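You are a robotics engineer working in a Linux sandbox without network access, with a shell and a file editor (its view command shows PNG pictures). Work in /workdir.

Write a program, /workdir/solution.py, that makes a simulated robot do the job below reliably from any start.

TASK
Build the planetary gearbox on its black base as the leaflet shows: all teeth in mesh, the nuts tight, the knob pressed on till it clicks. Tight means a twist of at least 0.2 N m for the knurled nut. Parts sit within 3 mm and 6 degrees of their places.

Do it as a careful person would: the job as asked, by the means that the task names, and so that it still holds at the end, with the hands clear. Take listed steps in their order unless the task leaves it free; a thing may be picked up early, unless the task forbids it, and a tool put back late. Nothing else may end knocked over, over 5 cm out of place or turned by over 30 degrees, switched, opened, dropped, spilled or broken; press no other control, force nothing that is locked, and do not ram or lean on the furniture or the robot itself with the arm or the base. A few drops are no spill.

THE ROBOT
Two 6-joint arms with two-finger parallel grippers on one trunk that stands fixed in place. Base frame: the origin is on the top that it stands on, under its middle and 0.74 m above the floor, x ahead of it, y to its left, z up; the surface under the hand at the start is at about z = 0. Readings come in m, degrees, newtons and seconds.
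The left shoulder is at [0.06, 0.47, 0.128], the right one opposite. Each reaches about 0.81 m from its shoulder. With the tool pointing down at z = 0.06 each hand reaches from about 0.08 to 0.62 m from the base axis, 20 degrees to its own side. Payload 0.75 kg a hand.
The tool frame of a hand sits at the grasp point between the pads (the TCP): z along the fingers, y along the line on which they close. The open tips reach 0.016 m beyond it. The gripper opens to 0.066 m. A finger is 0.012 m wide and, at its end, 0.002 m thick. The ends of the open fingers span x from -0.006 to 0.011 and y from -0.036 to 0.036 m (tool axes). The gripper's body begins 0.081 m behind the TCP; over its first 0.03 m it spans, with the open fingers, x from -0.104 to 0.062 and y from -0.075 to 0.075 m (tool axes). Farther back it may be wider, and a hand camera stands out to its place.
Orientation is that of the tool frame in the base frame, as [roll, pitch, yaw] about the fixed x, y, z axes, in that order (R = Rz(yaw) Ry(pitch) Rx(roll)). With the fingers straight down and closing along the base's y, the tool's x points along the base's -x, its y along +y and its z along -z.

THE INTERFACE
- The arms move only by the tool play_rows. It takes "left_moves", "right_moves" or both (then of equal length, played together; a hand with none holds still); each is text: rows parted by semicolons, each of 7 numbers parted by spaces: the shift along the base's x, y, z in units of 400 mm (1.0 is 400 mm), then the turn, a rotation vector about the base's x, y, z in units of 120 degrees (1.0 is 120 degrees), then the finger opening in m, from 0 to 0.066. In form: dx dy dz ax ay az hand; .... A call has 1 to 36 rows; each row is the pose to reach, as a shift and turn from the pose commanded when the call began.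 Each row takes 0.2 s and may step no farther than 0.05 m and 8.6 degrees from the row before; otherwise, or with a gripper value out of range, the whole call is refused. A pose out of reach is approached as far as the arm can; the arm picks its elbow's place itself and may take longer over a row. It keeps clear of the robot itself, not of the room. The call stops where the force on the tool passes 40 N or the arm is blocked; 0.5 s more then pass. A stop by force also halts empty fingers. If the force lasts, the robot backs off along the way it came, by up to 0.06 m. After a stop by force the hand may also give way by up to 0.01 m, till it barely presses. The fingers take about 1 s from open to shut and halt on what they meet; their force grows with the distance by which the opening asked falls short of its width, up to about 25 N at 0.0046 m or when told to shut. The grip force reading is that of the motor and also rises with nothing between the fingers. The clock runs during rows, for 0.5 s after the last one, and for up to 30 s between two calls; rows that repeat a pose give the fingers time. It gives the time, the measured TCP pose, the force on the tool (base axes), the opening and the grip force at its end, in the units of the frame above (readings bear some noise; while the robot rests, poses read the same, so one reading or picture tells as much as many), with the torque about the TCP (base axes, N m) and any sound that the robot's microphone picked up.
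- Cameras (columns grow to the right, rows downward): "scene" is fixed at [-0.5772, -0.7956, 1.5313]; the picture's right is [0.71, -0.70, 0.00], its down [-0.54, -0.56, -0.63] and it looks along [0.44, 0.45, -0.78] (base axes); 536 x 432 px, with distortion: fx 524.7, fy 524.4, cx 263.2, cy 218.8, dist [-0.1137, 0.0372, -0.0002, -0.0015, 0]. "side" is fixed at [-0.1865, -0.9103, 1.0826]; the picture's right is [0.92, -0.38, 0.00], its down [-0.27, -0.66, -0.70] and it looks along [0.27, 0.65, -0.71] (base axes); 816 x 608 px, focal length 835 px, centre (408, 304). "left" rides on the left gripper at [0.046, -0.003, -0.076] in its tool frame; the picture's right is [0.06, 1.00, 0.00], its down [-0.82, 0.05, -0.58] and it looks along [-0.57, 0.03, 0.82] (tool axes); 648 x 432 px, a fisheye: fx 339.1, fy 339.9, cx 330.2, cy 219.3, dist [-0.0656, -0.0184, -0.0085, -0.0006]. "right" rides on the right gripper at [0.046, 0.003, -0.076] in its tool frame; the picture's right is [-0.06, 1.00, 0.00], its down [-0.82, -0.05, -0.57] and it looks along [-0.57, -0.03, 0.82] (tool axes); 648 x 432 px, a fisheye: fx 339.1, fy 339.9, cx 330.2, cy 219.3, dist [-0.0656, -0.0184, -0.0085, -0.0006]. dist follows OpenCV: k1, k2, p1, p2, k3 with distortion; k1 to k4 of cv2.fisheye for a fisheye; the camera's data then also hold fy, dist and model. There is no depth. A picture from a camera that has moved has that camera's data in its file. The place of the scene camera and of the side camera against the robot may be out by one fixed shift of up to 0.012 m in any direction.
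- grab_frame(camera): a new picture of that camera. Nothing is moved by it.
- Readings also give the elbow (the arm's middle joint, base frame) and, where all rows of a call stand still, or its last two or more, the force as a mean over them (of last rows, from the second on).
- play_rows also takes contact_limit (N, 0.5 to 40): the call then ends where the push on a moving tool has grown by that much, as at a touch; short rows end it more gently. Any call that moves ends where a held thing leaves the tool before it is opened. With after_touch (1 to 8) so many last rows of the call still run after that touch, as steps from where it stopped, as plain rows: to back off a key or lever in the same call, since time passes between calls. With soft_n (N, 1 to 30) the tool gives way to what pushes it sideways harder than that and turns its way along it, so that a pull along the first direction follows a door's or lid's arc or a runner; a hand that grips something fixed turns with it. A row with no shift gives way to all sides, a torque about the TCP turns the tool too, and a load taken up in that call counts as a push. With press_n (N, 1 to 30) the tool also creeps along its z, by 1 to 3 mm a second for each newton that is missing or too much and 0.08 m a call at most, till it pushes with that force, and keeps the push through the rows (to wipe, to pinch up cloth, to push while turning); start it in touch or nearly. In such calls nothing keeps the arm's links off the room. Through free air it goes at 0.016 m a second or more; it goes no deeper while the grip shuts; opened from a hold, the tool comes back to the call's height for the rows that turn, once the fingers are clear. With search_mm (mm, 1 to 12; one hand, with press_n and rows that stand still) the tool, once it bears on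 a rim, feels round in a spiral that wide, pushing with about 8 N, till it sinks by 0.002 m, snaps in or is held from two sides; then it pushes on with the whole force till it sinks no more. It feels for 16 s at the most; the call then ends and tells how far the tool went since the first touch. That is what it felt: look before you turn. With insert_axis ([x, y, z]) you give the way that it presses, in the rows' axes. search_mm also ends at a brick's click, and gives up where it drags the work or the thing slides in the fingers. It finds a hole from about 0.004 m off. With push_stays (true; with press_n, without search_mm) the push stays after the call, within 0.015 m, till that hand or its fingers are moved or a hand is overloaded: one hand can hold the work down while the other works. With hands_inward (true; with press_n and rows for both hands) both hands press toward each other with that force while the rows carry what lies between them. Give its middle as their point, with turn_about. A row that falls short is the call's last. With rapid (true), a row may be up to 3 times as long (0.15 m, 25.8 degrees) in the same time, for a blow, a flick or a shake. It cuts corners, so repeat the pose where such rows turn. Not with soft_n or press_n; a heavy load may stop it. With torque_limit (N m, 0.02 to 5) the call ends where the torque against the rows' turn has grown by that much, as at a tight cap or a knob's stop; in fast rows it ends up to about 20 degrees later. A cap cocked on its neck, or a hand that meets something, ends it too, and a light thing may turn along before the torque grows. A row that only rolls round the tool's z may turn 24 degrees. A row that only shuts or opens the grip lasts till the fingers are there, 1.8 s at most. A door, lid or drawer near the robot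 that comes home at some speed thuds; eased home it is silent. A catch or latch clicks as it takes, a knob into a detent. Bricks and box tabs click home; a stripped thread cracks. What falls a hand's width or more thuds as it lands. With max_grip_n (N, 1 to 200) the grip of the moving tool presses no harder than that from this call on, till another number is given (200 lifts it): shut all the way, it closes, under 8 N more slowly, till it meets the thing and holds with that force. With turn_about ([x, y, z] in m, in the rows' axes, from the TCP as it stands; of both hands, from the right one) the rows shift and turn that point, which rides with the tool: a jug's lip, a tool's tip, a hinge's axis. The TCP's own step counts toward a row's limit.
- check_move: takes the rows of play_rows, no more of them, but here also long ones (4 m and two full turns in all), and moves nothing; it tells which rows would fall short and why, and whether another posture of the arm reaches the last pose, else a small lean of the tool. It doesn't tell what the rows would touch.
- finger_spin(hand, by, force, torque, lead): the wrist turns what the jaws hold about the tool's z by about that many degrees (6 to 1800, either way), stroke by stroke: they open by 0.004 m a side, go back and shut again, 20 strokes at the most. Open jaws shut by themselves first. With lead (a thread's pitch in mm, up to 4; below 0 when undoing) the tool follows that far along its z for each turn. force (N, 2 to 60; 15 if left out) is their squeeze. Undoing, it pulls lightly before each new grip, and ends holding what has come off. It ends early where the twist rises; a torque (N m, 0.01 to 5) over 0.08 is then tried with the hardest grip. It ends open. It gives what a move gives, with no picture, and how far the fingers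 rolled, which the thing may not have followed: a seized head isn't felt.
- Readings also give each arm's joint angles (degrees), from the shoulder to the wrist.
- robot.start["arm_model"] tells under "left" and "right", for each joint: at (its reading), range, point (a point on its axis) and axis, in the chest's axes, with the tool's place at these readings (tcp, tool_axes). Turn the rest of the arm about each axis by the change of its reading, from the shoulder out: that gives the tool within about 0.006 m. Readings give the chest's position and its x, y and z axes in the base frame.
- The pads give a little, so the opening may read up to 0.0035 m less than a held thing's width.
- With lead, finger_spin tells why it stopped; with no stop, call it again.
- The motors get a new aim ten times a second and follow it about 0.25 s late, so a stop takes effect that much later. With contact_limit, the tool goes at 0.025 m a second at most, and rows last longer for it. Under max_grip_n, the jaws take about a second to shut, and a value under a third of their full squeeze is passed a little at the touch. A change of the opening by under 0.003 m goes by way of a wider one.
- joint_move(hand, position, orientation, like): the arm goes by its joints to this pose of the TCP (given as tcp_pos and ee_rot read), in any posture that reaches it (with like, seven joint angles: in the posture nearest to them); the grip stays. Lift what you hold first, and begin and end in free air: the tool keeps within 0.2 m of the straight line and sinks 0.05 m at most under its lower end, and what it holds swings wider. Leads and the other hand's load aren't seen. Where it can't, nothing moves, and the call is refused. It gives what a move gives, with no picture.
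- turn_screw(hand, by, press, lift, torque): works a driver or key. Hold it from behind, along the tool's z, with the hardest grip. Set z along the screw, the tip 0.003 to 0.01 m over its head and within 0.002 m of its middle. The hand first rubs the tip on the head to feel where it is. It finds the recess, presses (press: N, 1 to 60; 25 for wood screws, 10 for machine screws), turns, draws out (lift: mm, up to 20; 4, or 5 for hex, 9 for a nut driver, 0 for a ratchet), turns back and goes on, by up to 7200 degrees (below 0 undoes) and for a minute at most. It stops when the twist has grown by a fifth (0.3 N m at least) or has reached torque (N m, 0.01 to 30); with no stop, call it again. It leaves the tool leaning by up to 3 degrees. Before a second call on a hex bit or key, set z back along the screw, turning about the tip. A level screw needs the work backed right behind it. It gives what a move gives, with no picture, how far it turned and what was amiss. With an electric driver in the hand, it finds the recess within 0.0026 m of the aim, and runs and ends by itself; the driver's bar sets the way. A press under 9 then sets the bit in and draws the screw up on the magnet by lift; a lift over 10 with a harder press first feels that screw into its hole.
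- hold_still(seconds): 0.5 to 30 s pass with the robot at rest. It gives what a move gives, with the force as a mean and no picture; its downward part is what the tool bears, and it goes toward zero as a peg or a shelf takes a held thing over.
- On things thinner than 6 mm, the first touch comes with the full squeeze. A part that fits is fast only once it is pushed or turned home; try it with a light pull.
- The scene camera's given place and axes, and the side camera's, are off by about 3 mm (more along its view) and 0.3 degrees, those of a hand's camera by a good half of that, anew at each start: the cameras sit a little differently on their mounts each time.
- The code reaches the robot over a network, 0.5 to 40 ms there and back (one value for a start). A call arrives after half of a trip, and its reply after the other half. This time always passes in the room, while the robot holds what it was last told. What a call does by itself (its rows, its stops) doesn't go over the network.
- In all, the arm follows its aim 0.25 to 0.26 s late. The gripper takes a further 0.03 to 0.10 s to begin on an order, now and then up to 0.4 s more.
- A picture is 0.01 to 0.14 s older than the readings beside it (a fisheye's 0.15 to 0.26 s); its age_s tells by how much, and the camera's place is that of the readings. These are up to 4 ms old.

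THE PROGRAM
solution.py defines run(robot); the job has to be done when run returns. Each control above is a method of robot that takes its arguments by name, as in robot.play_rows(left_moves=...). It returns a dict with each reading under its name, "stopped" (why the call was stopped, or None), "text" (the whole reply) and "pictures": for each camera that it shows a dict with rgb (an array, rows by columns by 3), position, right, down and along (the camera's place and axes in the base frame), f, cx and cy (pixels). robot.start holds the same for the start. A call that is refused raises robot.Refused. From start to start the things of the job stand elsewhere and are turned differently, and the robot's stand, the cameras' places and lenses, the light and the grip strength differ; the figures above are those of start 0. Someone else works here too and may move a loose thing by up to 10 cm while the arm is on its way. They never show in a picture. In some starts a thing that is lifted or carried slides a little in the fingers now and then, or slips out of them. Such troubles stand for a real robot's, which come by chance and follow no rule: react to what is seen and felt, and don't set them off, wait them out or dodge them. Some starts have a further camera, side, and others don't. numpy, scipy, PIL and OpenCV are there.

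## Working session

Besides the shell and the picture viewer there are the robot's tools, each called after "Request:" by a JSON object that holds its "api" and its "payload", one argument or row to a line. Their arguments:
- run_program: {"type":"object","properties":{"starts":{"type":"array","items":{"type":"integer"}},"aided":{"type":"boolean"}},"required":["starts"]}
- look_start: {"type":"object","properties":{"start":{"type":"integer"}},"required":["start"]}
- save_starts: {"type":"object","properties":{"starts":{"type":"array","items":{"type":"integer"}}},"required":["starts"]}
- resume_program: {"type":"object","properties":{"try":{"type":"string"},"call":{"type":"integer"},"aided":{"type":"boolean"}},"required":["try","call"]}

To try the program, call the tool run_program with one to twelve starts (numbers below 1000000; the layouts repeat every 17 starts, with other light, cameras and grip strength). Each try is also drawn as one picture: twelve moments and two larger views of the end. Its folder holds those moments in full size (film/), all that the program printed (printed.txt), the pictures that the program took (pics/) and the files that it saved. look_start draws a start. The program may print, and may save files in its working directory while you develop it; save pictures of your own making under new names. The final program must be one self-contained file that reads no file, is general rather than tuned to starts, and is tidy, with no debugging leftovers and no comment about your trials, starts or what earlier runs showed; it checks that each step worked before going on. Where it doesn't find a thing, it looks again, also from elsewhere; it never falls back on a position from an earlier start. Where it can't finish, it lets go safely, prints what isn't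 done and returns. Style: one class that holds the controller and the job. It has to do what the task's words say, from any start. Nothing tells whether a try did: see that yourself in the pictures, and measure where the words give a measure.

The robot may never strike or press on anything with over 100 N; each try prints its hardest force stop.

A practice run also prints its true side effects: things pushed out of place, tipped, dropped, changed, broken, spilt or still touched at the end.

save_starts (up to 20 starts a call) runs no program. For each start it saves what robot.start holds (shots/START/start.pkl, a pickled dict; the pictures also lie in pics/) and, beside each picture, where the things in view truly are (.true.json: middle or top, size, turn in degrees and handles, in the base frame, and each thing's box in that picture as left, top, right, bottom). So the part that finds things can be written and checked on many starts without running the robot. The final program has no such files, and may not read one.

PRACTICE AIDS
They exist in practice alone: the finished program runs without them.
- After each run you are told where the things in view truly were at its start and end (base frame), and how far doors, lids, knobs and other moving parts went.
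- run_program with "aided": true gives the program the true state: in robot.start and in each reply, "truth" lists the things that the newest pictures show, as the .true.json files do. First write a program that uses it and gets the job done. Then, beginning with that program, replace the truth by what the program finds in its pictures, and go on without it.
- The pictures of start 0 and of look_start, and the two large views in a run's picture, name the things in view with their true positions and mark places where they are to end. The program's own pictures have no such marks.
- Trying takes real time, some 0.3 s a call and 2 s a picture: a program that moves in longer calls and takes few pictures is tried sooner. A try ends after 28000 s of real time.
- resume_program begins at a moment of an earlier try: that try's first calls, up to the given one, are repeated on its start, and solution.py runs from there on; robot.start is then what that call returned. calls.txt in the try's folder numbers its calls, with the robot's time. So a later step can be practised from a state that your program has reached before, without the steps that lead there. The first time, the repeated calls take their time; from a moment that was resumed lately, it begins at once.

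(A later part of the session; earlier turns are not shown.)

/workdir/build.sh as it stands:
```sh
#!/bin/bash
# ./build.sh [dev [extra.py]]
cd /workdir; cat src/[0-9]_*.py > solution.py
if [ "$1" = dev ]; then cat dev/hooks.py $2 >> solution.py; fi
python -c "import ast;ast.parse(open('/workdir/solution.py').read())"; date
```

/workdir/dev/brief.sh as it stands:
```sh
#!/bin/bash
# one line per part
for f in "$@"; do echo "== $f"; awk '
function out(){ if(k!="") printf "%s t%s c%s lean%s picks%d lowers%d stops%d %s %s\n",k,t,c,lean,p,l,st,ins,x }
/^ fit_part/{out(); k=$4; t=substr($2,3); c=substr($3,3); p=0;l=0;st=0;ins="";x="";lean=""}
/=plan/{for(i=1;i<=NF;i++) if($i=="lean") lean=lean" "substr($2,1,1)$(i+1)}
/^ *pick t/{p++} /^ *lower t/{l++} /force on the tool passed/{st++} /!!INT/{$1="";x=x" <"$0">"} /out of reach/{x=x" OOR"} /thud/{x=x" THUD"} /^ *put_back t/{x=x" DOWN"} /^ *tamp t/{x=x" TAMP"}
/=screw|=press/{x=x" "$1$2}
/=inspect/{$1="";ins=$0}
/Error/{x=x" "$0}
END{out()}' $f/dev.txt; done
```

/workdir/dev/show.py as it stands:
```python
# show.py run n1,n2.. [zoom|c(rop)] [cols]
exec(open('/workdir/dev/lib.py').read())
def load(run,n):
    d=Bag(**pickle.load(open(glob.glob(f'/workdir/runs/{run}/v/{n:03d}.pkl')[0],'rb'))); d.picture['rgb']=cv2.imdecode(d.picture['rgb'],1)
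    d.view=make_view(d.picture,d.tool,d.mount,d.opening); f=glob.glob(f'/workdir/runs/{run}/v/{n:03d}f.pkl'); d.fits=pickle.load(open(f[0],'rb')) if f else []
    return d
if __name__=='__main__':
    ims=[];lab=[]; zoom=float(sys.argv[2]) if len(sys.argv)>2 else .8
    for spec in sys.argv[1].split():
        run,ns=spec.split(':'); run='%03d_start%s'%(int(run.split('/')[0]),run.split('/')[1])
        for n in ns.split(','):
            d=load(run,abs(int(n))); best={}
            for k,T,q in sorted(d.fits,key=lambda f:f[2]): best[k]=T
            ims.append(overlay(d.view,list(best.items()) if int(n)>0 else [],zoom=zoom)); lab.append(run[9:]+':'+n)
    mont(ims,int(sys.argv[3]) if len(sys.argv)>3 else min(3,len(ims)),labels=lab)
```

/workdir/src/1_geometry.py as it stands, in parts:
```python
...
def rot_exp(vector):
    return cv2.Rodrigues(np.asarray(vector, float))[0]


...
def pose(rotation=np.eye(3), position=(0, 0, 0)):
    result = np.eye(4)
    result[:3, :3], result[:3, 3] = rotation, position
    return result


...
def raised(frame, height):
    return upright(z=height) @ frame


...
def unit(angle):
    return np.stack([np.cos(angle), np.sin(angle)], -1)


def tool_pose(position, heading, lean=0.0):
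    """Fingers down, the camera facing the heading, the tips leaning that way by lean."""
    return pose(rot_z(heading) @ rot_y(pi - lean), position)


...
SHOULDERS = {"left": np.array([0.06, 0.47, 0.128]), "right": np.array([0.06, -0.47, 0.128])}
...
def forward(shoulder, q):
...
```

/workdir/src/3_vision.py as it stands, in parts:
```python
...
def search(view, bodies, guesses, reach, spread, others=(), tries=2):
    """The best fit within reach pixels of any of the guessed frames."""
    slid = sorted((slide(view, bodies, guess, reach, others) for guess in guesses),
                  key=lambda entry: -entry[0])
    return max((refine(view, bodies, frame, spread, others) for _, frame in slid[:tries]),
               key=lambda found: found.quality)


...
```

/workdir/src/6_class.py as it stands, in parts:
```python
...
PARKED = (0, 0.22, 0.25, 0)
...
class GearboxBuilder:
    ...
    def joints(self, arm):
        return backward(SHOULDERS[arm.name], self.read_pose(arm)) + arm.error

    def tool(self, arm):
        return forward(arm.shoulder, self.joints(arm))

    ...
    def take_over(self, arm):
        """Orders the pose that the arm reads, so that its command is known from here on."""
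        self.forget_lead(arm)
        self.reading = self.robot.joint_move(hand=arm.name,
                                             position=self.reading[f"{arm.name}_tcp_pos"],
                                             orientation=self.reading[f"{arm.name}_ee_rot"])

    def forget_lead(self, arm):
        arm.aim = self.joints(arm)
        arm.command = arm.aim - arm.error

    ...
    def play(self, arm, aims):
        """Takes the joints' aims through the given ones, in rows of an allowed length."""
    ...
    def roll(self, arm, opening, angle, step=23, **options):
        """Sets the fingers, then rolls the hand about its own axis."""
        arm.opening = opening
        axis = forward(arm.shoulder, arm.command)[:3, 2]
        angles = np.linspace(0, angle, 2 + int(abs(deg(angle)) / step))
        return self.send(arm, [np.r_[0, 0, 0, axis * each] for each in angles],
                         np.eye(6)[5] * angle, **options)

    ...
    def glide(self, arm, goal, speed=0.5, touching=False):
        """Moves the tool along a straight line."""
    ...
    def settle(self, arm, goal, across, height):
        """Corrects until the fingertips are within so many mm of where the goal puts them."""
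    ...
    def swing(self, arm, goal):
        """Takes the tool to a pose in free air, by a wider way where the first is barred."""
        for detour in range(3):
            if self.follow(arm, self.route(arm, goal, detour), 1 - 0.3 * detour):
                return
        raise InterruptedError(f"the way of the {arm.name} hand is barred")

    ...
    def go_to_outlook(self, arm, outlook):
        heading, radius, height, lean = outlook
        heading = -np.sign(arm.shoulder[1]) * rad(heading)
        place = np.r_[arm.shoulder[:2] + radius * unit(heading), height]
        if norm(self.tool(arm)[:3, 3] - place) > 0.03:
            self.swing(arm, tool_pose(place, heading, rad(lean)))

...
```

Request:
{"api": "run_program", "payload": {
  "starts": [1,2,3,4,6,7,10,13]
}}

```text
start 1: the program ran to its end; ended at 1733 s after 1354 calls; force stops 6, the hardest at 44 N; side effects: none; picture: runs/017_start1/film.png
truly, at the start (base frame, m): bronze bush middle [0.063, 0.25, 0.008], turned -175.0 degrees; output carrier middle [0.223, 0.077, 0.017], turned 79.0 degrees; middle carrier middle [0.387, -0.137, 0.019], turned -120.0 degrees; planet gear middle [0.478, 0.076, 0.008], turned -81.0 degrees; planet gear middle [0.136, 0.323, 0.008], turned 116.0 degrees; planet gear middle [0.209, 0.291, 0.008], turned -11.0 degrees; planet gear middle [0.512, -0.204, 0.008], turned -83.0 degrees; planet gear middle [0.172, -0.206, 0.008], turned 178.0 degrees; planet gear middle [0.17, -0.104, 0.008], turned 179.0 degrees; ring gear middle [0.488, 0.477, 0.012], turned 72.0 degrees; ring gear middle [0.326, -0.321, 0.012], turned 42.0 degrees; sun gear middle [0.177, -0.313, 0.026], turned -80.0 degrees; gearbox cover middle [0.332, 0.263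, 0.009], turned -118.0 degrees; knurled nut middle [0.488, -0.075, 0.008], turned 30.0 degrees; knurled nut middle [0.493, -0.018, 0.008], turned 133.0 degrees; knurled nut middle [0.396, -0.062, 0.008], turned -169.0 degrees
truly, at the end (base frame, m): bronze bush middle [0.348, 0.05, 0.024], turned -114.0 degrees; output carrier middle [0.351, 0.057, 0.035], turned 57.0 degrees; middle carrier middle [0.351, 0.043, 0.055], turned -61.0 degrees; planet gear middle [0.318, 0.051, 0.067], turned -72.0 degrees; planet gear middle [0.364, 0.076, 0.045], turned 104.0 degrees; planet gear middle [0.363, 0.076, 0.067], turned -43.0 degrees; planet gear middle [0.362, 0.024, 0.067], turned 48.0 degrees; planet gear middle [0.317, 0.052, 0.045], turned -111.0 degrees; ring gear middle [0.344, 0.06, 0.042], turned 17.0 degrees; ring gear middle [0.343, 0.058, 0.066], turned 30.0 degrees; sun gear middle [0.348, 0.05, 0.084], turned -65.0 degrees; gearbox cover middle [0.364, 0.05, 0.088], turned -90.0 degrees; knurled nut middle [0.502, 0.145, 0.012], turned 126.0 degrees; knurled nut middle [0.503, -0.037, 0.012], turned -143.0 degrees; knurled nut middle [0.315, -0.006, 0.092], turned 133.0 degrees; drive knob middle [0.235, -0.007, 0.015], turned 168.0 degrees
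Trying again: the ring is not between the fingers.
Trying again: the cover is not between the fingers.
Trying again: the nut is not between the fingers.
Trying again: the right hand does not get to its place.
Trying again: the nut is not where it was.
Trying again: the nut is not where it was.
Trying again: the nut is not where it was.
Trying again: the nut is not where it was.
Trying again: the nut is not where it was.
Trying again: the nut is not where it was.
Stopped: the nut could not be put in.
Not fitted: nut, nut, knob.
built 14 real 2307 cpu 83

start 2: the program ran to its end; ended at 2463 s after 2041 calls; force stops 61, the hardest at 61 N; side effects: pg cover is still touched; pg nut0 is still touched; picture: runs/017_start2/film.png
truly, at the start (base frame, m): bronze bush middle [0.072, 0.092, 0.008], turned -2.0 degrees; output carrier middle [0.488, -0.011, 0.017], turned 7.0 degrees; middle carrier middle [0.241, 0.001, 0.019], turned 175.0 degrees; planet gear middle [0.367, 0.075, 0.008], turned -100.0 degrees; planet gear middle [0.441, 0.07, 0.008], turned 1.0 degrees; planet gear middle [0.28, 0.158, 0.008], turned 126.0 degrees; planet gear middle [0.381, -0.239, 0.008], turned 36.0 degrees; planet gear middle [0.217, -0.196, 0.008], turned 58.0 degrees; planet gear middle [0.293, -0.363, 0.008], turned 33.0 degrees; ring gear middle [0.449, 0.297, 0.012], turned -82.0 degrees; ring gear middle [0.52, -0.425, 0.012], turned -102.0 degrees; sun gear middle [0.463, -0.176, 0.026], turned -130.0 degrees; gearbox cover middle [0.47, 0.181, 0.009], turned 0.0 degrees; knurled nut middle [0.397, -0.341, 0.008], turned 164.0 degrees; knurled nut middle [0.468, -0.278, 0.008], turned 23.0 degrees; knurled nut middle [0.508, -0.101, 0.008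], turned -144.0 degrees
truly, at the end (base frame, m): bronze bush middle [0.348, -0.05, 0.024], turned -18.0 degrees; output carrier middle [0.352, -0.044, 0.035], turned 59.0 degrees; middle carrier middle [0.352, -0.057, 0.055], turned -65.0 degrees; planet gear middle [0.365, -0.026, 0.067], turned -65.0 degrees; planet gear middle [0.361, -0.077, 0.067], turned -36.0 degrees; planet gear middle [0.318, -0.048, 0.067], turned -35.0 degrees; planet gear middle [0.363, -0.025, 0.045], turned 49.0 degrees; planet gear middle [0.318, -0.05, 0.045], turned -45.0 degrees; planet gear middle [0.363, -0.076, 0.045], turned -42.0 degrees; ring gear middle [0.358, -0.05, 0.066], turned -90.0 degrees; ring gear middle [0.358, -0.05, 0.042], turned -90.0 degrees; sun gear middle [0.348, -0.05, 0.084], turned -79.0 degrees; gearbox cover middle [0.34, -0.036, 0.087], turned 30.0 degrees; knurled nut middle [0.315, 0.006, 0.098], turned -101.0 degrees; knurled nut middle [0.315, -0.106, 0.092], turned -21.0 degrees; knurled nut middle [0.316, 0.006, 0.114], turned -142.0 degrees
Trying again: the sun does not go in.
Trying again: the right hand does not get to its place.
Trying again: the nut does not go in.
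Trying again: the nut does not go in.
Trying again: the nut does not go in.
Trying again: the nut does not go in.
Trying again: the nut does not go in.
Stopped: the way of the right hand is barred.
Stopped: the way of the right hand is barred.
Not fitted: nut, nut, knob.
built 14 real 3597 cpu 79

start 3: the program ran to its end; ended at 3185 s after 2665 calls; force stops 90, the hardest at 47 N; side effects: none; picture: runs/017_start3/film.png
truly, at the start (base frame, m): bronze bush middle [0.128, 0.3, 0.008], turned 14.0 degrees; output carrier middle [0.483, -0.023, 0.017], turned 127.0 degrees; middle carrier middle [0.091, -0.314, 0.019], turned -2.0 degrees; planet gear middle [0.494, 0.069, 0.008], turned -49.0 degrees; planet gear middle [0.2, 0.109, 0.008], turned 68.0 degrees; planet gear middle [0.292, 0.071, 0.008], turned -95.0 degrees; planet gear middle [0.394, -0.185, 0.008], turned -159.0 degrees; planet gear middle [0.241, -0.405, 0.008], turned -68.0 degrees; planet gear middle [0.235, -0.125, 0.008], turned 177.0 degrees; ring gear middle [0.337, 0.19, 0.012], turned -68.0 degrees; ring gear middle [0.425, -0.434, 0.012], turned -6.0 degrees; sun gear middle [0.155, -0.119, 0.026], turned -147.0 degrees; gearbox cover middle [0.467, 0.209, 0.009], turned 1.0 degrees; knurled nut middle [0.311, -0.197, 0.008], turned 50.0 degrees; knurled nut middle [0.368, -0.257, 0.008], turned -35.0 degrees; knurled nut middle [0.49, -0.115, 0.008], turned 113.0 degrees
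truly, at the end (base frame, m): bronze bush middle [0.348, -0.05, 0.024], turned -118.0 degrees; output carrier middle [0.341, -0.05, 0.035], turned -179.0 degrees; middle carrier middle [0.353, -0.055, 0.055], turned -57.0 degrees; planet gear middle [0.332, -0.075, 0.057], turned -1.0 degrees; planet gear middle [0.362, -0.023, 0.067], turned 41.0 degrees; planet gear middle [0.365, -0.075, 0.069], turned -53.0 degrees; planet gear middle [0.363, -0.024, 0.045], turned -137.0 degrees; planet gear middle [0.365, -0.076, 0.045], turned 40.0 degrees; planet gear middle [0.319, -0.05, 0.045], turned -73.0 degrees; ring gear middle [0.343, -0.058, 0.066], turned 150.0 degrees; ring gear middle [0.343, -0.042, 0.042], turned 30.0 degrees; sun gear middle [0.349, -0.049, 0.084], turned -169.0 degrees; gearbox cover middle [0.34, -0.064, 0.087], turned 150.0 degrees; knurled nut middle [0.316, -0.106, 0.092], turned -44.0 degrees; knurled nut middle [0.315, 0.006, 0.098], turned -1.0 degrees; knurled nut middle [0.486, -0.115, 0.008], turned 123.0 degrees
Trying again: the planet is not where it was.
Trying again: the right hand does not get to its place.
Trying again: the nut does not go in.
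Trying again: the nut does not go in.
Trying again: the nut does not go in.
Trying again: the nut does not go in.
Trying again: the nut does not go in.
Trying again: the nut does not go in.
Trying again: the nut does not go in.
Stopped: the nut could not be put in.
Not fitted: nut, nut, knob.
built 14 real 4150 cpu 94

start 4: the program ran to its end; ended at 3310 s after 2752 calls; force stops 129, the hardest at 45 N; side effects: none; picture: runs/017_start4/film.png
truly, at the start (base frame, m): bronze bush middle [0.215, 0.042, 0.008], turned 32.0 degrees; output carrier middle [0.356, 0.075, 0.017], turned 175.0 degrees; middle carrier middle [0.326, -0.196, 0.019], turned 166.0 degrees; planet gear middle [0.131, 0.162, 0.008], turned 87.0 degrees; planet gear middle [0.187, 0.341, 0.008], turned -41.0 degrees; planet gear middle [0.228, 0.208, 0.008], turned 5.0 degrees; planet gear middle [0.096, -0.185, 0.008], turned -74.0 degrees; planet gear middle [0.164, -0.115, 0.008], turned 59.0 degrees; planet gear middle [0.14, -0.305, 0.008], turned 142.0 degrees; ring gear middle [0.47, 0.359, 0.012], turned -73.0 degrees; ring gear middle [0.505, -0.415, 0.012], turned 146.0 degrees; sun gear middle [0.5, -0.075, 0.026], turned 142.0 degrees; gearbox cover middle [0.395, 0.194, 0.009], turned 5.0 degrees; knurled nut middle [0.43, 0.054, 0.008], turned 124.0 degrees; knurled nut middle [0.456, -0.166, 0.008], turned 136.0 degrees; knurled nut middle [0.276, -0.309, 0.008], turned -101.0 degrees
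truly, at the end (base frame, m): bronze bush middle [0.348, -0.05, 0.024], turned 27.0 degrees; output carrier middle [0.34, -0.049, 0.035], turned 179.0 degrees; middle carrier middle [0.341, -0.048, 0.055], turned 174.0 degrees; planet gear middle [0.318, -0.046, 0.067], turned -32.0 degrees; planet gear middle [0.366, -0.025, 0.067], turned 87.0 degrees; planet gear middle [0.36, -0.077, 0.067], turned -62.0 degrees; planet gear middle [0.363, -0.076, 0.045], turned -41.0 degrees; planet gear middle [0.364, -0.024, 0.045], turned 48.0 degrees; planet gear middle [0.318, -0.049, 0.045], turned 78.0 degrees; ring gear middle [0.358, -0.05, 0.066], turned -90.0 degrees; ring gear middle [0.343, -0.058, 0.042], turned 150.0 degrees; sun gear middle [0.348, -0.049, 0.084], turned 155.0 degrees; gearbox cover middle [0.339, -0.064, 0.088], turned 150.0 degrees; knurled nut middle [0.315, 0.006, 0.092], turned -47.0 degrees; knurled nut middle [0.447, -0.189, 0.008], turned 169.0 degrees; knurled nut middle [0.316, -0.106, 0.099], turned -97.0 degrees
Trying again: the right hand does not get to its place.
Trying again: the nut does not go in.
Trying again: the nut does not go in.
Trying again: the nut does not go in.
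Trying again: the nut does not go in.
Trying again: the nut does not go in.
Trying again: the nut does not go in.
Trying again: the nut does not go in.
Trying again: the nut does not go in.
Stopped: the nut could not be put in.
Not fitted: nut, nut, knob.
built 14 real 4453 cpu 87

start 6: the program ran to its end; ended at 1326 s after 1061 calls; force stops 4, the hardest at 44 N; side effects: none; picture: runs/017_start6/film.png
truly, at the start (base frame, m): bronze bush middle [0.431, 0.095, 0.008], turned 105.0 degrees; output carrier middle [0.159, 0.192, 0.017], turned -34.0 degrees; middle carrier middle [0.352, -0.132, 0.019], turned 87.0 degrees; planet gear middle [0.221, 0.047, 0.008], turned -110.0 degrees; planet gear middle [0.245, 0.112, 0.008], turned 27.0 degrees; planet gear middle [0.158, 0.362, 0.008], turned 17.0 degrees; planet gear middle [0.117, -0.184, 0.008], turned 54.0 degrees; planet gear middle [0.113, -0.1, 0.008], turned 168.0 degrees; planet gear middle [0.067, -0.298, 0.008], turned -29.0 degrees; ring gear middle [0.366, 0.454, 0.012], turned -50.0 degrees; ring gear middle [0.342, -0.288, 0.012], turned -82.0 degrees; sun gear middle [0.513, 0.015, 0.026], turned -11.0 degrees; gearbox cover middle [0.461, 0.234, 0.009], turned -9.0 degrees; knurled nut middle [0.204, -0.066, 0.008], turned 22.0 degrees; knurled nut middle [0.467, -0.05, 0.008], turned -88.0 degrees; knurled nut middle [0.501, -0.196, 0.008], turned 164.0 degrees
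truly, at the end (base frame, m): bronze bush middle [0.348, 0.0, 0.024], turned 72.0 degrees; output carrier middle [0.351, -0.007, 0.035], turned -65.0 degrees; middle carrier middle [0.353, -0.006, 0.055], turned -49.0 degrees; planet gear middle [0.365, 0.024, 0.045], turned 174.0 degrees; planet gear middle [0.318, 0.002, 0.045], turned 114.0 degrees; planet gear middle [0.358, 0.028, 0.067], turned 143.0 degrees; planet gear middle [0.361, -0.028, 0.045], turned -65.0 degrees; planet gear middle [0.319, -0.006, 0.067], turned 82.0 degrees; planet gear middle [0.368, -0.023, 0.067], turned -157.0 degrees; ring gear middle [0.358, 0.0, 0.067], turned -90.0 degrees; ring gear middle [0.358, 0.0, 0.042], turned -90.0 degrees; sun gear middle [0.348, 0.0, 0.084], turned -15.0 degrees; gearbox cover middle [0.34, 0.014, 0.088], turned 30.0 degrees; knurled nut middle [0.224, -0.054, 0.012], turned -91.0 degrees; knurled nut middle [0.316, 0.056, 0.099], turned -75.0 degrees; knurled nut middle [0.315, -0.056, 0.092], turned 55.0 degrees
Trying again: the ring is not where it was.
Trying again: the nut is not between the fingers.
Trying again: the right hand does not get to its place.
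Stopped: no nut is to be found.
Not fitted: nut, nut, knob.
built 14 real 1976 cpu 67

start 7: the program ran to its end; ended at 3173 s after 2692 calls; force stops 86, the hardest at 61 N; side effects: none; picture: runs/017_start7/film.png
truly, at the start (base frame, m): bronze bush middle [0.477, -0.149, 0.008], turned -130.0 degrees; output carrier middle [0.337, 0.222, 0.017], turned -85.0 degrees; middle carrier middle [0.042, -0.237, 0.019], turned 138.0 degrees; planet gear middle [0.156, 0.338, 0.008], turned 132.0 degrees; planet gear middle [0.22, -0.038, 0.008], turned -98.0 degrees; planet gear middle [0.358, 0.344, 0.008], turned 56.0 degrees; planet gear middle [0.466, 0.061, 0.008], turned -128.0 degrees; planet gear middle [0.213, -0.184, 0.008], turned -133.0 degrees; planet gear middle [0.195, -0.098, 0.008], turned 55.0 degrees; ring gear middle [0.066, 0.188, 0.012], turned 80.0 degrees; ring gear middle [0.316, -0.322, 0.012], turned -174.0 degrees; sun gear middle [0.148, -0.014, 0.026], turned -114.0 degrees; gearbox cover middle [0.459, 0.178, 0.009], turned 1.0 degrees; knurled nut middle [0.366, -0.182, 0.008], turned -101.0 degrees; knurled nut middle [0.562, -0.328, 0.008], turned -120.0 degrees; knurled nut middle [0.48, -0.295, 0.008], turned 104.0 degrees
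truly, at the end (base frame, m): bronze bush middle [0.348, -0.05, 0.024], turned -131.0 degrees; output carrier middle [0.352, -0.044, 0.035], turned 59.0 degrees; middle carrier middle [0.352, -0.044, 0.055], turned 55.0 degrees; planet gear middle [0.318, -0.047, 0.067], turned -5.0 degrees; planet gear middle [0.362, -0.076, 0.045], turned 139.0 degrees; planet gear middle [0.365, -0.025, 0.067], turned 145.0 degrees; planet gear middle [0.361, -0.077, 0.067], turned -154.0 degrees; planet gear middle [0.364, -0.024, 0.045], turned -132.0 degrees; planet gear middle [0.318, -0.049, 0.045], turned -13.0 degrees; ring gear middle [0.343, -0.058, 0.066], turned 150.0 degrees; ring gear middle [0.343, -0.058, 0.042], turned 150.0 degrees; sun gear middle [0.348, -0.05, 0.084], turned -110.0 degrees; gearbox cover middle [0.34, -0.064, 0.088], turned 150.0 degrees; knurled nut middle [0.315, -0.106, 0.092], turned -67.0 degrees; knurled nut middle [0.553, -0.329, 0.008], turned -144.0 degrees; knurled nut middle [0.316, 0.006, 0.098], turned -145.0 degrees
Trying again: the right hand does not get to its place.
Trying again: the nut does not go in.
Trying again: the nut does not go in.
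Trying again: the nut does not go in.
Trying again: the nut does not go in.
Trying again: the nut does not go in.
Trying again: the nut does not go in.
Trying again: the nut does not go in.
Stopped: the nut could not be put in.
Not fitted: nut, nut, knob.
built 14 real 4104 cpu 88

start 10: the program ran to its end; ended at 1727 s after 1308 calls; force stops 17, the hardest at 61 N; side effects: none; picture: runs/017_start10/film.png
truly, at the start (base frame, m): bronze bush middle [0.32, 0.072, 0.008], turned 14.0 degrees; output carrier middle [0.129, 0.221, 0.017], turned 35.0 degrees; middle carrier middle [0.397, -0.355, 0.019], turned -179.0 degrees; planet gear middle [0.169, -0.075, 0.008], turned 54.0 degrees; planet gear middle [0.083, 0.334, 0.008], turned -63.0 degrees; planet gear middle [0.232, 0.154, 0.008], turned -93.0 degrees; planet gear middle [0.302, -0.331, 0.008], turned -130.0 degrees; planet gear middle [0.17, -0.164, 0.008], turned 103.0 degrees; planet gear middle [0.284, -0.255, 0.008], turned 26.0 degrees; ring gear middle [0.309, 0.31, 0.012], turned -88.0 degrees; ring gear middle [0.236, -0.497, 0.012], turned 55.0 degrees; sun gear middle [0.218, 0.077, 0.026], turned -74.0 degrees; gearbox cover middle [0.42, 0.181, 0.009], turned 0.0 degrees; knurled nut middle [0.413, -0.233, 0.008], turned 60.0 degrees; knurled nut middle [0.276, -0.18, 0.008], turned 72.0 degrees; knurled nut middle [0.436, -0.084, 0.008], turned -59.0 degrees
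truly, at the end (base frame, m): bronze bush middle [0.298, -0.05, 0.024], turned 16.0 degrees; output carrier middle [0.301, -0.043, 0.035], turned 59.0 degrees; middle carrier middle [0.291, -0.05, 0.055], turned 179.0 degrees; planet gear middle [0.312, -0.076, 0.067], turned 168.0 degrees; planet gear middle [0.268, -0.049, 0.067], turned -162.0 degrees; planet gear middle [0.314, -0.024, 0.067], turned 48.0 degrees; planet gear middle [0.313, -0.076, 0.045], turned -45.0 degrees; planet gear middle [0.313, -0.024, 0.045], turned 46.0 degrees; ring gear middle [0.307, -0.05, 0.042], turned -90.0 degrees; ring gear middle [0.293, -0.058, 0.066], turned 150.0 degrees; sun gear middle [0.298, -0.05, 0.084], turned -96.0 degrees; gearbox cover middle [0.29, -0.036, 0.087], turned 30.0 degrees; knurled nut middle [0.266, -0.106, 0.092], turned 35.0 degrees; knurled nut middle [0.265, 0.006, 0.096], turned -84.0 degrees; knurled nut middle [0.363, -0.05, 0.092], turned 158.0 degrees; drive knob middle [0.55, -0.338, 0.015], turned -70.0 degrees
Trying again: the ring is not where it was.
Trying again: the right hand does not get to its place.
Trying again: the nut does not go in.
Stopped: no nut is to be found.
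Not fitted: nut, knob.
built 15 real 2360 cpu 78

start 13: the program ran to its end; ended at 1290 s after 1018 calls; force stops 0; side effects: none; picture: runs/017_start13/film.png
truly, at the start (base frame, m): bronze bush middle [0.286, 0.16, 0.008], turned 126.0 degrees; output carrier middle [0.404, 0.093, 0.017], turned -158.0 degrees; middle carrier middle [0.391, -0.199, 0.019], turned 99.0 degrees; planet gear middle [0.208, -0.003, 0.008], turned -15.0 degrees; planet gear middle [0.322, 0.055, 0.008], turned -9.0 degrees; planet gear middle [0.502, 0.119, 0.008], turned 8.0 degrees; planet gear middle [0.312, -0.27, 0.008], turned 172.0 degrees; planet gear middle [0.075, -0.23, 0.008], turned 0.0 degrees; planet gear middle [0.2, -0.357, 0.008], turned 27.0 degrees; ring gear middle [0.227, 0.382, 0.012], turned -143.0 degrees; ring gear middle [0.403, -0.451, 0.012], turned 130.0 degrees; sun gear middle [0.185, -0.454, 0.026], turned -42.0 degrees; gearbox cover middle [0.448, 0.23, 0.009], turned 6.0 degrees; knurled nut middle [0.461, -0.171, 0.008], turned 72.0 degrees; knurled nut middle [0.234, -0.243, 0.008], turned -80.0 degrees; knurled nut middle [0.263, -0.357, 0.008], turned -78.0 degrees
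truly, at the end (base frame, m): bronze bush middle [0.348, -0.05, 0.024], turned 83.0 degrees; output carrier middle [0.352, -0.056, 0.035], turned -60.0 degrees; middle carrier middle [0.354, -0.043, 0.055], turned 59.0 degrees; planet gear middle [0.364, -0.075, 0.067], turned 107.0 degrees; planet gear middle [0.366, -0.023, 0.067], turned 7.0 degrees; planet gear middle [0.333, -0.024, 0.056], turned -170.0 degrees; planet gear middle [0.318, -0.05, 0.045], turned 134.0 degrees; planet gear middle [0.364, -0.075, 0.045], turned 42.0 degrees; planet gear middle [0.364, -0.023, 0.045], turned 49.0 degrees; ring gear middle [0.344, -0.053, 0.066], turned 127.0 degrees; ring gear middle [0.343, -0.058, 0.042], turned 150.0 degrees; sun gear middle [0.348, -0.05, 0.084], turned 126.0 degrees; gearbox cover middle [0.339, -0.037, 0.092], turned 30.0 degrees; knurled nut middle [0.461, -0.171, 0.008], turned 72.0 degrees; knurled nut middle [0.315, 0.006, 0.099], turned -153.0 degrees; knurled nut middle [0.316, -0.106, 0.091], turned 81.0 degrees
Trying again: the sun does not go in.
Trying again: the right hand does not get to its place.
Trying again: the cover does not go in.
Stopped: the nut does not come home.
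Not fitted: nut, nut, knob.
built 14 real 2689 cpu 64
```

```bash
cd /workdir && dev/brief.sh runs/017_* | awk '/^==/ || !/picks1 lowers1 stops0/ || /</ || /OOR/' | sed 's/< insert [0-9.]* the nut does not go in> DOWN//g; s/ r\?[lr]-\?[0-9]* r[-0-9]* r[-0-9]* r[-0-9]*//' | cut -c1-250
```

```text
== runs/017_start1
ring t156 c124 lean l0 l0 picks2 lowers2 stops0  #25 q0.44/719 [-0.8 0.4 0.6]r[0.2 0.5 -1.8]  < pick 169.1 the ring is not between the fingers>
cover t667 c551 lean l0 l0 picks2 lowers1 stops0  #117 q0.65/877 [0.2 0.1 0.8]r[-0.2 0.1 0.0]  < carry_over 688.1 the cover is not between the fingers>
nut t954 c756 lean r24 r-24 l32 r32 picks8 lowers1 stops6   < pick 971.7 the nut is not between the fingers> OOR OOR OOR < settle 1210.4 the right hand does not get to its place> < pick 1293.9 the nut is not where it was> < pick 1381.3 the nut is not
== runs/017_start10
ring t168 c135 lean r0 l0 picks2 lowers1 stops0  #22 q0.63/1044 [0.1 -0.1 0.2]r[-0.2 -0.0 -0.0]  < pick 176.7 the ring is not where it was>
nut t881 c678 lean r0 r0 r0 picks3 lowers7 stops17  #144 q0.50/191 [-0.4 0.3 -0.2]r[-0.2 -0.8 -0.7]  < settle 966.5 the right hand does not get to its place>  =screw[78]True
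nut t1516 c1121 lean picks0 lowers0 stops0   < hunt 1723.8 no nut is to be found>
== runs/017_start13
planet t495 c401 lean l-16 picks1 lowers2 stops0  #77 q0.64/413 [-0.1 -0.7 4.4]r[-0.7 0.2 0.2] 
sun t573 c466 lean r-24 r-24 r-16 picks3 lowers4 stops0  #98 q0.25/191 [0.1 0.1 4.3]r[-0.3 -1.2 0.9]  < insert 664.2 the sun does not go in> DOWN OOR OOR < settle 684.7 the right hand does not get to its place>
cover t769 c628 lean l-16 l16 picks2 lowers8 stops0  #120 q0.73/876 [-0.1 0.2 0.6]r[0.1 -0.1 0.0]  < insert 974.5 the cover does not go in> DOWN
nut t1204 c953 lean r0 picks1 lowers1 stops0  #134 q0.53/208 [-0.5 0.5 7.8]r[-1.6 -1.2 0.2]  =screw[16]True < fit_part 1285.4 the nut does not come home>
== runs/017_start2
sun t592 c471 lean r0 r0 picks2 lowers2 stops0  #91 q0.55/405 [0.2 0.2 2.8]r[0.6 -0.3 -0.3]  < insert 661.0 the sun does not go in> DOWN
nut t914 c690 lean r16 r8 picks6 lowers26 stops61   < settle 965.9 the right hand does not get to its place>      < put_back 2458.1 the way of the right hand is barred> DOWN < put_back 2462.6 the way of the right hand is barred>
== runs/017_start3
planet t505 c409 lean l24 l24 picks2 lowers2 stops0  #99 q0.07/35 [-0.1 -0.1 -4.4]r[0.3 -0.1 -0.5]  < pick 517.1 the planet is not where it was>
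sun t676 c545 lean r0 picks1 lowers2 stops1  #109 q0.48/332 [-0.0 0.9 2.0]r[0.3 0.7 -4.5] 
nut t971 c741 lean r0 r0 r0 r8 picks8 lowers36 stops89   < settle 1028.8 the right hand does not get to its place>        < fit_part 3181.7 the nut could not be put in>
== runs/017_start4
sun t609 c486 lean r8 picks1 lowers2 stops0  #85 q0.58/400 [-0.4 -0.2 2.1]r[0.8 -0.5 -0.3] 
nut t754 c599 lean r0 l0 picks2 lowers2 stops2  #104 q0.45/169 [-0.1 0.1 -0.5]r[-0.6 0.1 0.0]  < settle 790.8 the right hand does not get to its place> =screw[54]True
nut t961 c721 lean r0 r0 r0 r0 picks8 lowers36 stops127           < fit_part 3306.1 the nut could not be put in>
== runs/017_start6
planet t202 c160 lean l0 picks1 lowers3 stops0  #31 q0.71/368 [0.1 -0.2 3.2]r[0.6 1.0 -1.9] 
planet t314 c253 lean r0 picks1 lowers2 stops0  #41 q0.66/372 [-0.1 -0.0 2.7]r[1.5 0.1 -2.9] 
ring t489 c393 lean l0 l0 picks2 lowers1 stops0  #83 q0.50/954 [0.0 -0.0 0.1]r[-0.1 -0.1 0.0]  < pick 497.8 the ring is not where it was>
nut t877 c716 lean r0 r0 picks2 lowers1 stops0  #127 q0.43/168 [0.3 -0.0 0.3]r[-0.0 0.3 -0.0]  < pick 897.1 the nut is not between the fingers> =screw[49]True
nut t1047 c817 lean r16 picks1 lowers1 stops4   < settle 1107.6 the right hand does not get to its place> < hunt 1323.0 no nut is to be found>
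== runs/017_start7
bush t63 c54 lean r0 picks1 lowers2 stops0  #10 q0.79/356 [0.0 0.1 0.1]r[-0.0 -0.2 -0.1] 
planet t276 c225 lean r0 picks1 lowers3 stops0  #34 q0.72/342 [0.1 -0.6 0.8]r[1.2 -0.1 1.8] 
middle t448 c373 lean r0 picks1 lowers2 stops0  #57 q0.63/533 [0.0 0.1 -0.8]r[0.7 0.1 0.0] 
nut t926 c729 lean r0 r0 r0 r0 picks8 lowers36 stops86   < settle 983.5 the right hand does not get to its place>        < fit_part 3167.2 the nut could not be put in>
```

```bash
cd /workdir && for s in 4 10; do grep -B7 -m1 "INT settle" runs/017_start$s/dev.txt | cut -c1-170; echo; done
```

```text
   =sight_held #96 q0.39/138 [0.0 -0.0 -0.1]r[0.0 -0.1 -0.0] gap 25.0
   =sight_stack #96 q0.54/1373 [-0.0 -0.1 -0.1]r[-0.1 0.0 0.0] part [-32.6 -56.2 91.4] tilt 0.3
  =insert[8] True
  screw t=783 c=623 right
   =roll[1] -146 True [340.3 -115.0 100.6] ax[2.7 -0.9] q5 -145.5 gap 39.9 T[-0.7, 0.3, -1.08] F[22.2, 3.0, -4.1] []
   !! play_rows 789.2 stopped in row 4 (right hand): the force on the tool passed its limit at 43 N
   !! play_rows 790.8 stopped in row 5 (right hand): the force on the tool passed its limit at 40 N
   !!INT settle 790.8 the right hand does not get to its place

   =roll[1] 300 True [272.7 8.0 110.6] ax[1.6 0.1] q5 149.8 gap 24.9 T[0.19, -0.14, 0.01] F[-7.1, -16.8, -6.4] []
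   =roll[1] -300 True [272.0 9.5 119.0] ax[0.2 1.0] q5 -149.4 gap 39.6 T[0.26, -0.04, -0.01] F[-6.4, -16.4, -4.0] []
   =roll[1] 300 True [272.6 9.7 108.7] ax[1.8 0.2] q5 149.3 gap 23.2 T[0.25, -0.28, 0.07] F[-3.7, -10.2, -6.4] []
   !! play_rows 960.8 stopped in row 12 (right hand): the force on the tool passed its limit at 61 N
   =roll[1] -300 False [252.8 -14.3 103.2] ax[-3.9 -4.7] q5 -30.0 gap 35.5 T[-0.3, 0.04, 0.05] F[-1.2, -3.5, -1.0] []
   !! play_rows 964.1 stopped in row 14 (right hand): the force on the tool passed its limit at 40 N
   !! play_rows 966.5 stopped in row 10 (right hand): the force on the tool passed its limit at 40 N
   !!INT settle 966.5 the right hand does not get to its place
```

```bash
cd /workdir && cat > dev/x_roll.py <<'E'
def _main(d):
    rng = np.random.default_rng(1)
    for arm in d.arms: d.take_over(arm); d.go_to_outlook(arm, PARKED)
    h = rad(62); T = tool_pose(np.r_[arm.shoulder[:2] + .54 * unit(h), .125], h)
    d.swing(arm, raised(T, .05))
    for k in range(60): d.glide(arm, raised(T, .03) @ pose(rot_exp(rng.normal(0, .02, 3) * [1, 1, 10]), rng.normal(0, .003, 3)), .3)
    d.settle(arm, T, 1.5, 2.5); d.play(arm, [d.joints(arm)])
    def jm():
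        C = forward(SHOULDERS[arm.name], arm.command); q = d.joints(arm)
        d.reading = d.robot.joint_move(hand=arm.name, position=list(C[:3, 3]), orientation=list(Rotation.from_matrix(C[:3, :3]).as_euler('xyz', degrees=True)))
        print('jm', deg(d.joints(arm) - q), 'cmd-q', deg(arm.command - d.joints(arm)), d.reading['right_force'], d.reading['t'])
    def rolls():
        z = []
        for a in -150, 300, -300, 300, -300, 150: d.roll(arm, .04, rad(a)); z.append(d.tool(arm)[2, 3] * 1e3)
        print('z', np.array(z), 'cmd-q', deg(arm.command - d.joints(arm)), 'aim-q', deg(arm.aim - d.joints(arm)), d.reading['right_force'], d.reading['t'])
    print(d.tool(arm)[2, 3] * 1e3, deg(arm.command - d.joints(arm)))
    rolls(); d.forget_lead(arm); jm(); rolls()
    for k in range(3):
        d.glide(arm, raised(T, .01), .3); d.settle(arm, T, 1.5, 2.5); d.play(arm, [d.joints(arm)]); print(d.tool(arm)[2, 3] * 1e3); rolls()
E
./build.sh dev dev/x_roll.py
```

```text
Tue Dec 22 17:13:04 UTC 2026
```

Request:
{"api": "run_program", "payload": {
  "starts": [10]
}}

```text
start 10: the program ran to its end; ended at 256 s after 115 calls; force stops 0; side effects: none; picture: runs/018_start10/film.png
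truly, at the start (base frame, m): bronze bush middle [0.32, 0.072, 0.008], turned 14.0 degrees; output carrier middle [0.129, 0.221, 0.017], turned 35.0 degrees; middle carrier middle [0.397, -0.355, 0.019], turned -179.0 degrees; planet gear middle [0.169, -0.075, 0.008], turned 54.0 degrees; planet gear middle [0.083, 0.334, 0.008], turned -63.0 degrees; planet gear middle [0.232, 0.154, 0.008], turned -93.0 degrees; planet gear middle [0.302, -0.331, 0.008], turned -130.0 degrees; planet gear middle [0.17, -0.164, 0.008], turned 103.0 degrees; planet gear middle [0.284, -0.255, 0.008], turned 26.0 degrees; ring gear middle [0.309, 0.31, 0.012], turned -88.0 degrees; ring gear middle [0.236, -0.497, 0.012], turned 55.0 degrees; sun gear middle [0.218, 0.077, 0.026], turned -74.0 degrees; gearbox cover middle [0.42, 0.181, 0.009], turned 0.0 degrees; knurled nut middle [0.413, -0.233, 0.008], turned 60.0 degrees; knurled nut middle [0.276, -0.18, 0.008], turned 72.0 degrees; knurled nut middle [0.436, -0.084, 0.008], turned -59.0 degrees
truly, at the end (base frame, m): bronze bush middle [0.32, 0.072, 0.008], turned 14.0 degrees; output carrier middle [0.129, 0.221, 0.017], turned 35.0 degrees; middle carrier middle [0.397, -0.355, 0.019], turned -179.0 degrees; planet gear middle [0.169, -0.075, 0.008], turned 54.0 degrees; planet gear middle [0.083, 0.334, 0.008], turned -63.0 degrees; planet gear middle [0.232, 0.154, 0.008], turned -93.0 degrees; planet gear middle [0.302, -0.331, 0.008], turned -130.0 degrees; planet gear middle [0.17, -0.164, 0.008], turned 103.0 degrees; planet gear middle [0.284, -0.255, 0.008], turned 26.0 degrees; ring gear middle [0.309, 0.31, 0.012], turned -88.0 degrees; ring gear middle [0.236, -0.497, 0.012], turned 55.0 degrees; sun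 gear middle [0.218, 0.077, 0.026], turned -74.0 degrees; gearbox cover middle [0.42, 0.181, 0.009], turned 0.0 degrees; knurled nut middle [0.413, -0.233, 0.008], turned 60.0 degrees; knurled nut middle [0.276, -0.18, 0.008], turned 72.0 degrees; knurled nut middle [0.436, -0.084, 0.008], turned -59.0 degrees
126.5999999999996 [-0.1 -1.5 -0.6 0.1 0.1 -0.2]
z [127.0 129.1 128.4 131.3 130.1 130.2] cmd-q [-0.0 -1.4 -0.2 0.1 -0.0 0.2] aim-q [0.1 0.1 0.4 0.1 -0.1 0.5] [2.5, 5.7, 2.0] 167.1
jm [0.0 0.5 -0.1 -0.0 0.1 0.2] cmd-q [-0.0 -0.5 0.1 0.0 -0.1 -0.2] [0.1, 1.6, 2.4] 167.8
z [122.5 121.0 120.8 120.6 120.3 120.1] cmd-q [-0.0 -0.8 -0.5 -0.1 0.1 0.8] aim-q [-0.0 -0.8 -0.5 -0.1 0.1 0.8] [-0.9, -1.5, 0.8] 186.1
123.19999999999995
z [122.5 122.7 123.1 123.2 123.4 124.5] cmd-q [-0.1 -1.5 -0.3 0.1 -0.2 0.6] aim-q [0.1 0.3 -0.3 -0.1 -0.1 0.8] [0.9, 3.2, 0.6] 211.5
126.10000000000026
z [126.7 125.7 126.2 126.8 127.3 126.9] cmd-q [0.0 -1.6 -0.5 -0.0 0.1 0.6] aim-q [-0.0 0.2 -0.2 -0.0 0.2 0.2] [-1.4, -3.1, -2.8] 233.6
124.1000000000001
z [125.0 124.7 125.0 125.8 126.0 125.8] cmd-q [-0.1 -1.3 -0.2 0.2 -0.2 0.5] aim-q [-0.0 -0.0 0.4 0.1 -0.5 0.8] [-6.7, -13.6, -5.3] 256.3
built 0 real 153 cpu 1
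```

```bash
cd /workdir && for s in 1 6; do grep -B4 -A1 "is not between" runs/017_start$s/dev.txt | grep -v sight_loose | cut -c1-200; echo; done; echo slides; grep -h "=sight_held" runs/01[57]_*/dev.txt | wc -l;  grep "=sight_held" runs/01[57]_*/dev.txt | python -c "
import sys,re
for l in sys.stdin:
    m=re.search(r'\[(.*?)\]r\[(.*?)\]',l); v=[float(x) for x in (m[1]+' '+m[2]).split()]
    if (max(map(abs,v[:3]))>2.2 or max(map(abs,v[3:5]))>6) and float(l.split()[-1]) not in [x/10 for x in range(200,260)]: print(l[5:].replace('/dev.txt:   =sight_held','').strip())
"
```

```text
   =settle [0.1 -0.5 -0.1]r[0.1 -0.0 -0.0]
   =fingers[1] 3.3 -> 12.1 28.6N
   !!INT pick 169.1 the ring is not between the fingers
  =look_for[2] co kn mi nu nu nu pl pl pl pl pl pl pl ri ri su
--
   =settle[1] [-0.1 0.0 -0.6]r[-0.3 0.0 0.1]
   =fingers[1] 21.8 -> 30.9 29.1N
   =sight_held #90 q0.40/489 [-0.1 0.3 0.2]r[-0.1 -1.0 0.3] gap 30.9
  !! play_rows 688.1 stopped in row 8 (left hand): the held thing left the tool
  !!INT carry_over 688.1 the cover is not between the fingers
  =look_for[2] kn nu nu nu pl
--
   =settle[6] [0.0 0.2 0.9]r[-0.0 0.1 0.1]
   =fingers[1] 16.0 -> 24.8 30.0N
   !!INT pick 971.7 the nut is not between the fingers
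  =look_for[2] kn nu

   =settle[3] [-0.7 -0.7 -0.7]r[-0.2 0.0 -0.2]
   =fingers[1] 16.0 -> 24.5 28.6N
   !!INT pick 897.1 the nut is not between the fingers
  =look_for[2] kn nu nu

slides
1011
015_start0 #17 q0.66/975 [-0.4 -0.2 3.2]r[4.0 -29.4 1.8] gap 13.0
015_start0 #40 q0.70/548 [0.4 0.0 -1.7]r[-0.2 -10.9 -0.6] gap 32.2
015_start0 #82 q0.63/353 [1.9 0.0 -3.7]r[0.1 -1.5 -0.2] gap 10.5
015_start12 #3 q0.57/377 [-0.4 -0.1 2.3]r[0.0 -0.4 -0.6] gap 39.2
015_start6 #13 q0.70/403 [-0.6 -0.1 -0.2]r[-0.0 -6.8 -0.1] gap 39.2
017_start1 #10 q0.27/244 [2.3 -0.5 -1.2]r[-0.3 0.1 -1.4] gap 51.9
017_start1 #70 q0.54/421 [0.9 -0.0 2.3]r[0.2 4.4 -0.0] gap 31.9
017_start13 #86 q0.45/183 [-1.3 -0.6 -0.2]r[3.8 -11.0 0.2] gap 10.5
017_start13 #92 q0.47/151 [-2.4 -0.4 4.1]r[-1.4 -19.4 1.0] gap 10.5
017_start13 #93 q0.54/175 [2.5 0.6 -4.6]r[0.8 -1.1 0.1] gap 10.5
017_start2 #80 q0.56/321 [1.7 0.1 -3.4]r[-0.1 -1.5 -0.2] gap 10.6
017_start2 #84 q0.39/105 [-0.1 0.1 -2.6]r[3.4 -46.2 -5.9] gap 10.1
017_start2 #88 q0.55/311 [1.4 0.0 -3.1]r[-0.3 -0.8 0.0] gap 10.7
017_start3 #105 q0.53/326 [-0.4 0.1 -0.7]r[-0.4 7.1 1.0] gap 10.9
017_start4 #81 q0.55/303 [-0.5 0.1 -1.6]r[-0.2 -9.8 -5.7] gap 10.4
017_start6 #37 q0.63/495 [0.6 0.0 -1.6]r[0.3 -10.7 1.2] gap 32.2
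017_start7 #6 q0.58/374 [0.5 0.1 -1.7]r[-0.0 18.8 -0.0] gap 38.6
017_start7 #88 q0.59/333 [1.5 0.1 -3.1]r[-0.0 -0.9 0.5] gap 10.5
```

```bash
cd /workdir && for s in 1 6; do grep -B4 "is not between" runs/017_start$s/dev.txt | grep -o "#[0-9]*" | tr '\n' ' '; echo; done; awk '$0 ~ /16[5-9]\.[0-9]/ && NR<160' runs/017_start1/calls.txt | cut -c1-150 | tail -6; python dev/show.py "17/1:-16,-91,-127 17/6:-120" 0.9 2
```

```text
#15 #16 #90 #125 #126 
#118 #119 
129 165.3 s play_rows
130 166.3 s hold_still
131 166.3 s grab_frame
132 167.6 s play_rows
133 169.1 s play_rows
```

View /tmp/m.png

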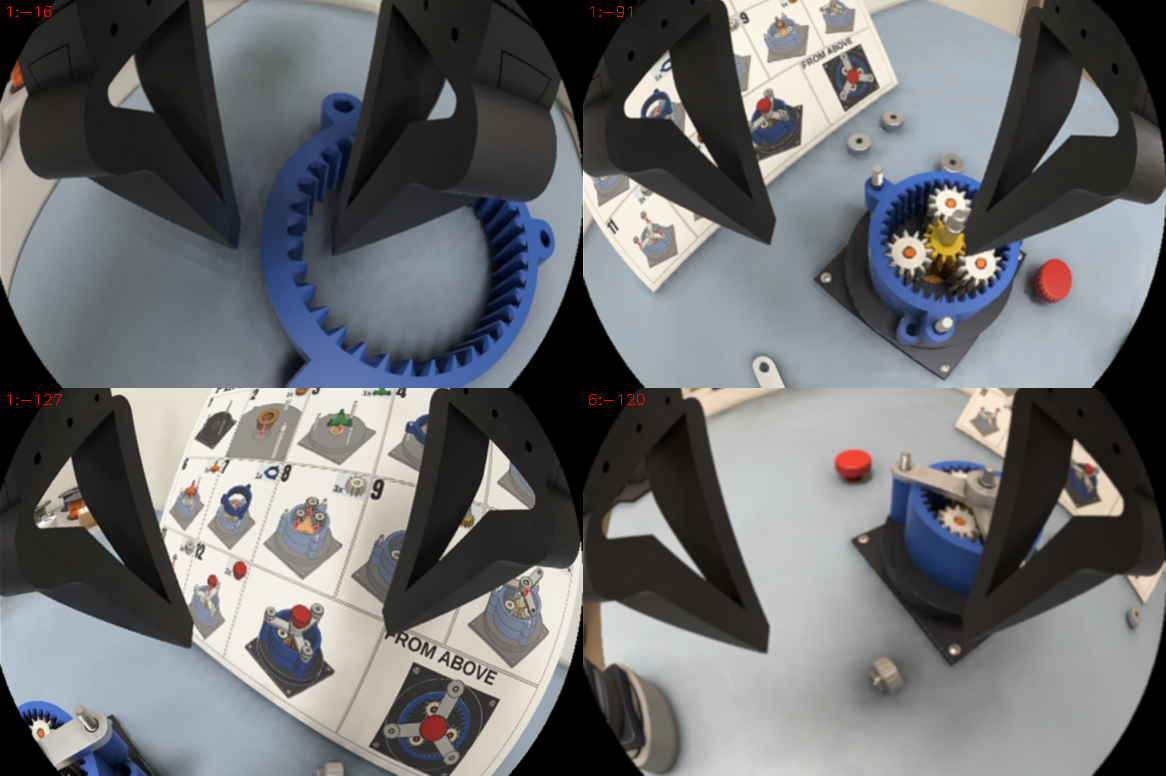

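```bash
cd /workdir && awk '/fit_part t=505/,/fit_part t=6/' runs/017_start3/dev.txt | grep -v '^ *\. \|sight_held\|sight_loose\|settle\|fingers' | cut -c1-120 | tail -22;  awk '/fit_part t=495/,/fit_part t=573/' runs/017_start13/dev.txt | grep  'rotor\|stack\|insp' | cut -c1-120
```

```text
  =plan left cost 19 from [414.2 64.2] lean 24 q [-46  29  90 -11  37  25]
  pick t=588 c=481 left planet
  =carry_over[1] [-71  43  41  21  86 -69]
  insert t=616 c=500 left planet
   =sight_rotor #94 q0.39/315 [-1.5 0.1 37.0]r[0.0 0.0 -57.7]
   =sight_stack #94 q0.47/1129 [-0.7 -0.1 -0.1]r[-0.0 0.6 -0.3] part [-30.9 -3.0 115.9] tilt 0.4
   =sight_rotor #95 q0.49/204 [-0.6 -0.2 37.0]r[0.0 0.0 -58.2]
   =sight_stack #95 q0.46/1371 [-0.2 -0.2 0.3]r[-0.0 -0.1 -0.1] part [-29.9 -0.9 88.4] tilt 0.1
   lower t=622 c=506 left
   =sight_rotor #96 q0.42/180 [-0.6 -0.1 37.0]r[0.0 0.0 -58.8]
   =sight_stack #96 q0.47/1403 [-0.6 0.6 0.1]r[0.1 0.1 0.0] part [-29.9 -0.2 74.1] tilt 0.4
   =sight_rotor #97 q0.43/172 [-0.1 -0.3 37.0]r[0.0 0.0 -59.7]
   =sight_stack #97 q0.45/1355 [0.1 0.2 -0.2]r[0.0 -0.1 -0.0] part [-31.4 -0.1 83.3] tilt 0.6
   lower t=653 c=533 left
   =sight_rotor #98 q0.42/291 [0.7 -0.5 37.0]r[0.0 0.0 -59.9]
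   =sight_stack #98 q0.49/1381 [-0.1 -0.6 0.0]r[-0.2 0.1 0.1] part [-29.3 0.4 64.0] tilt 0.6
  =insert[40] True
  inspect t=675 c=543 left planet
   =sight_rotor #99 q0.11/165 [0.7 -0.5 37.0]r[0.0 0.0 -59.9]
   =sight_stack #99 q0.23/628 [0.0 0.0 0.0]r[0.0 0.0 0.0]
  =inspect[2] #99 q0.07/35 [-0.1 -0.1 -4.4]r[0.3 -0.1 -0.5]
 fit_part t=676 c=545 sun
   =sight_rotor #72 q0.27/366 [-0.5 0.3 37.0]r[0.0 0.0 -61.9]
   =sight_stack #72 q0.33/664 [0.2 -0.0 0.8]r[-0.3 -0.3 -0.2] part [15.6 23.8 116.1] tilt 0.7
   =sight_rotor #73 q0.24/356 [-0.5 0.3 37.0]r[0.0 0.0 -61.9]
   =sight_stack #73 q0.25/481 [0.0 0.0 0.0]r[0.0 0.0 0.0] part [15.4 24.7 88.4] tilt 0.4
   =sight_rotor #74 q0.34/481 [-0.2 -0.9 37.0]r[0.0 0.0 -49.7]
   =sight_stack #74 q0.44/714 [0.4 3.6 0.7]r[-0.1 0.7 -1.0] part [12.6 23.0 73.2] tilt 1.8
   =sight_rotor #75 q0.44/625 [-0.2 -1.0 37.0]r[0.0 0.0 -53.0]
   =sight_stack #75 q0.49/773 [-0.3 -1.1 -0.3]r[-0.7 -0.6 0.1] part [10.9 24.2 84.4] tilt 2.6
   =sight_rotor #76 q0.38/523 [-0.2 -0.6 37.0]r[0.0 0.0 -53.1]
   =sight_stack #76 q0.43/733 [0.9 0.3 0.2]r[0.4 0.1 -0.4] part [11.9 27.1 63.8] tilt 0.4
  inspect t=572 c=464 left planet
   =sight_rotor #77 q0.43/828 [-0.7 -0.9 37.0]r[0.0 0.0 -54.2]
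   =sight_stack #77 q0.41/1076 [1.5 -0.2 0.0]r[0.2 -0.1 -1.2]
  =inspect[2] #77 q0.64/413 [-0.1 -0.7 4.4]r[-0.7 0.2 0.2]
```

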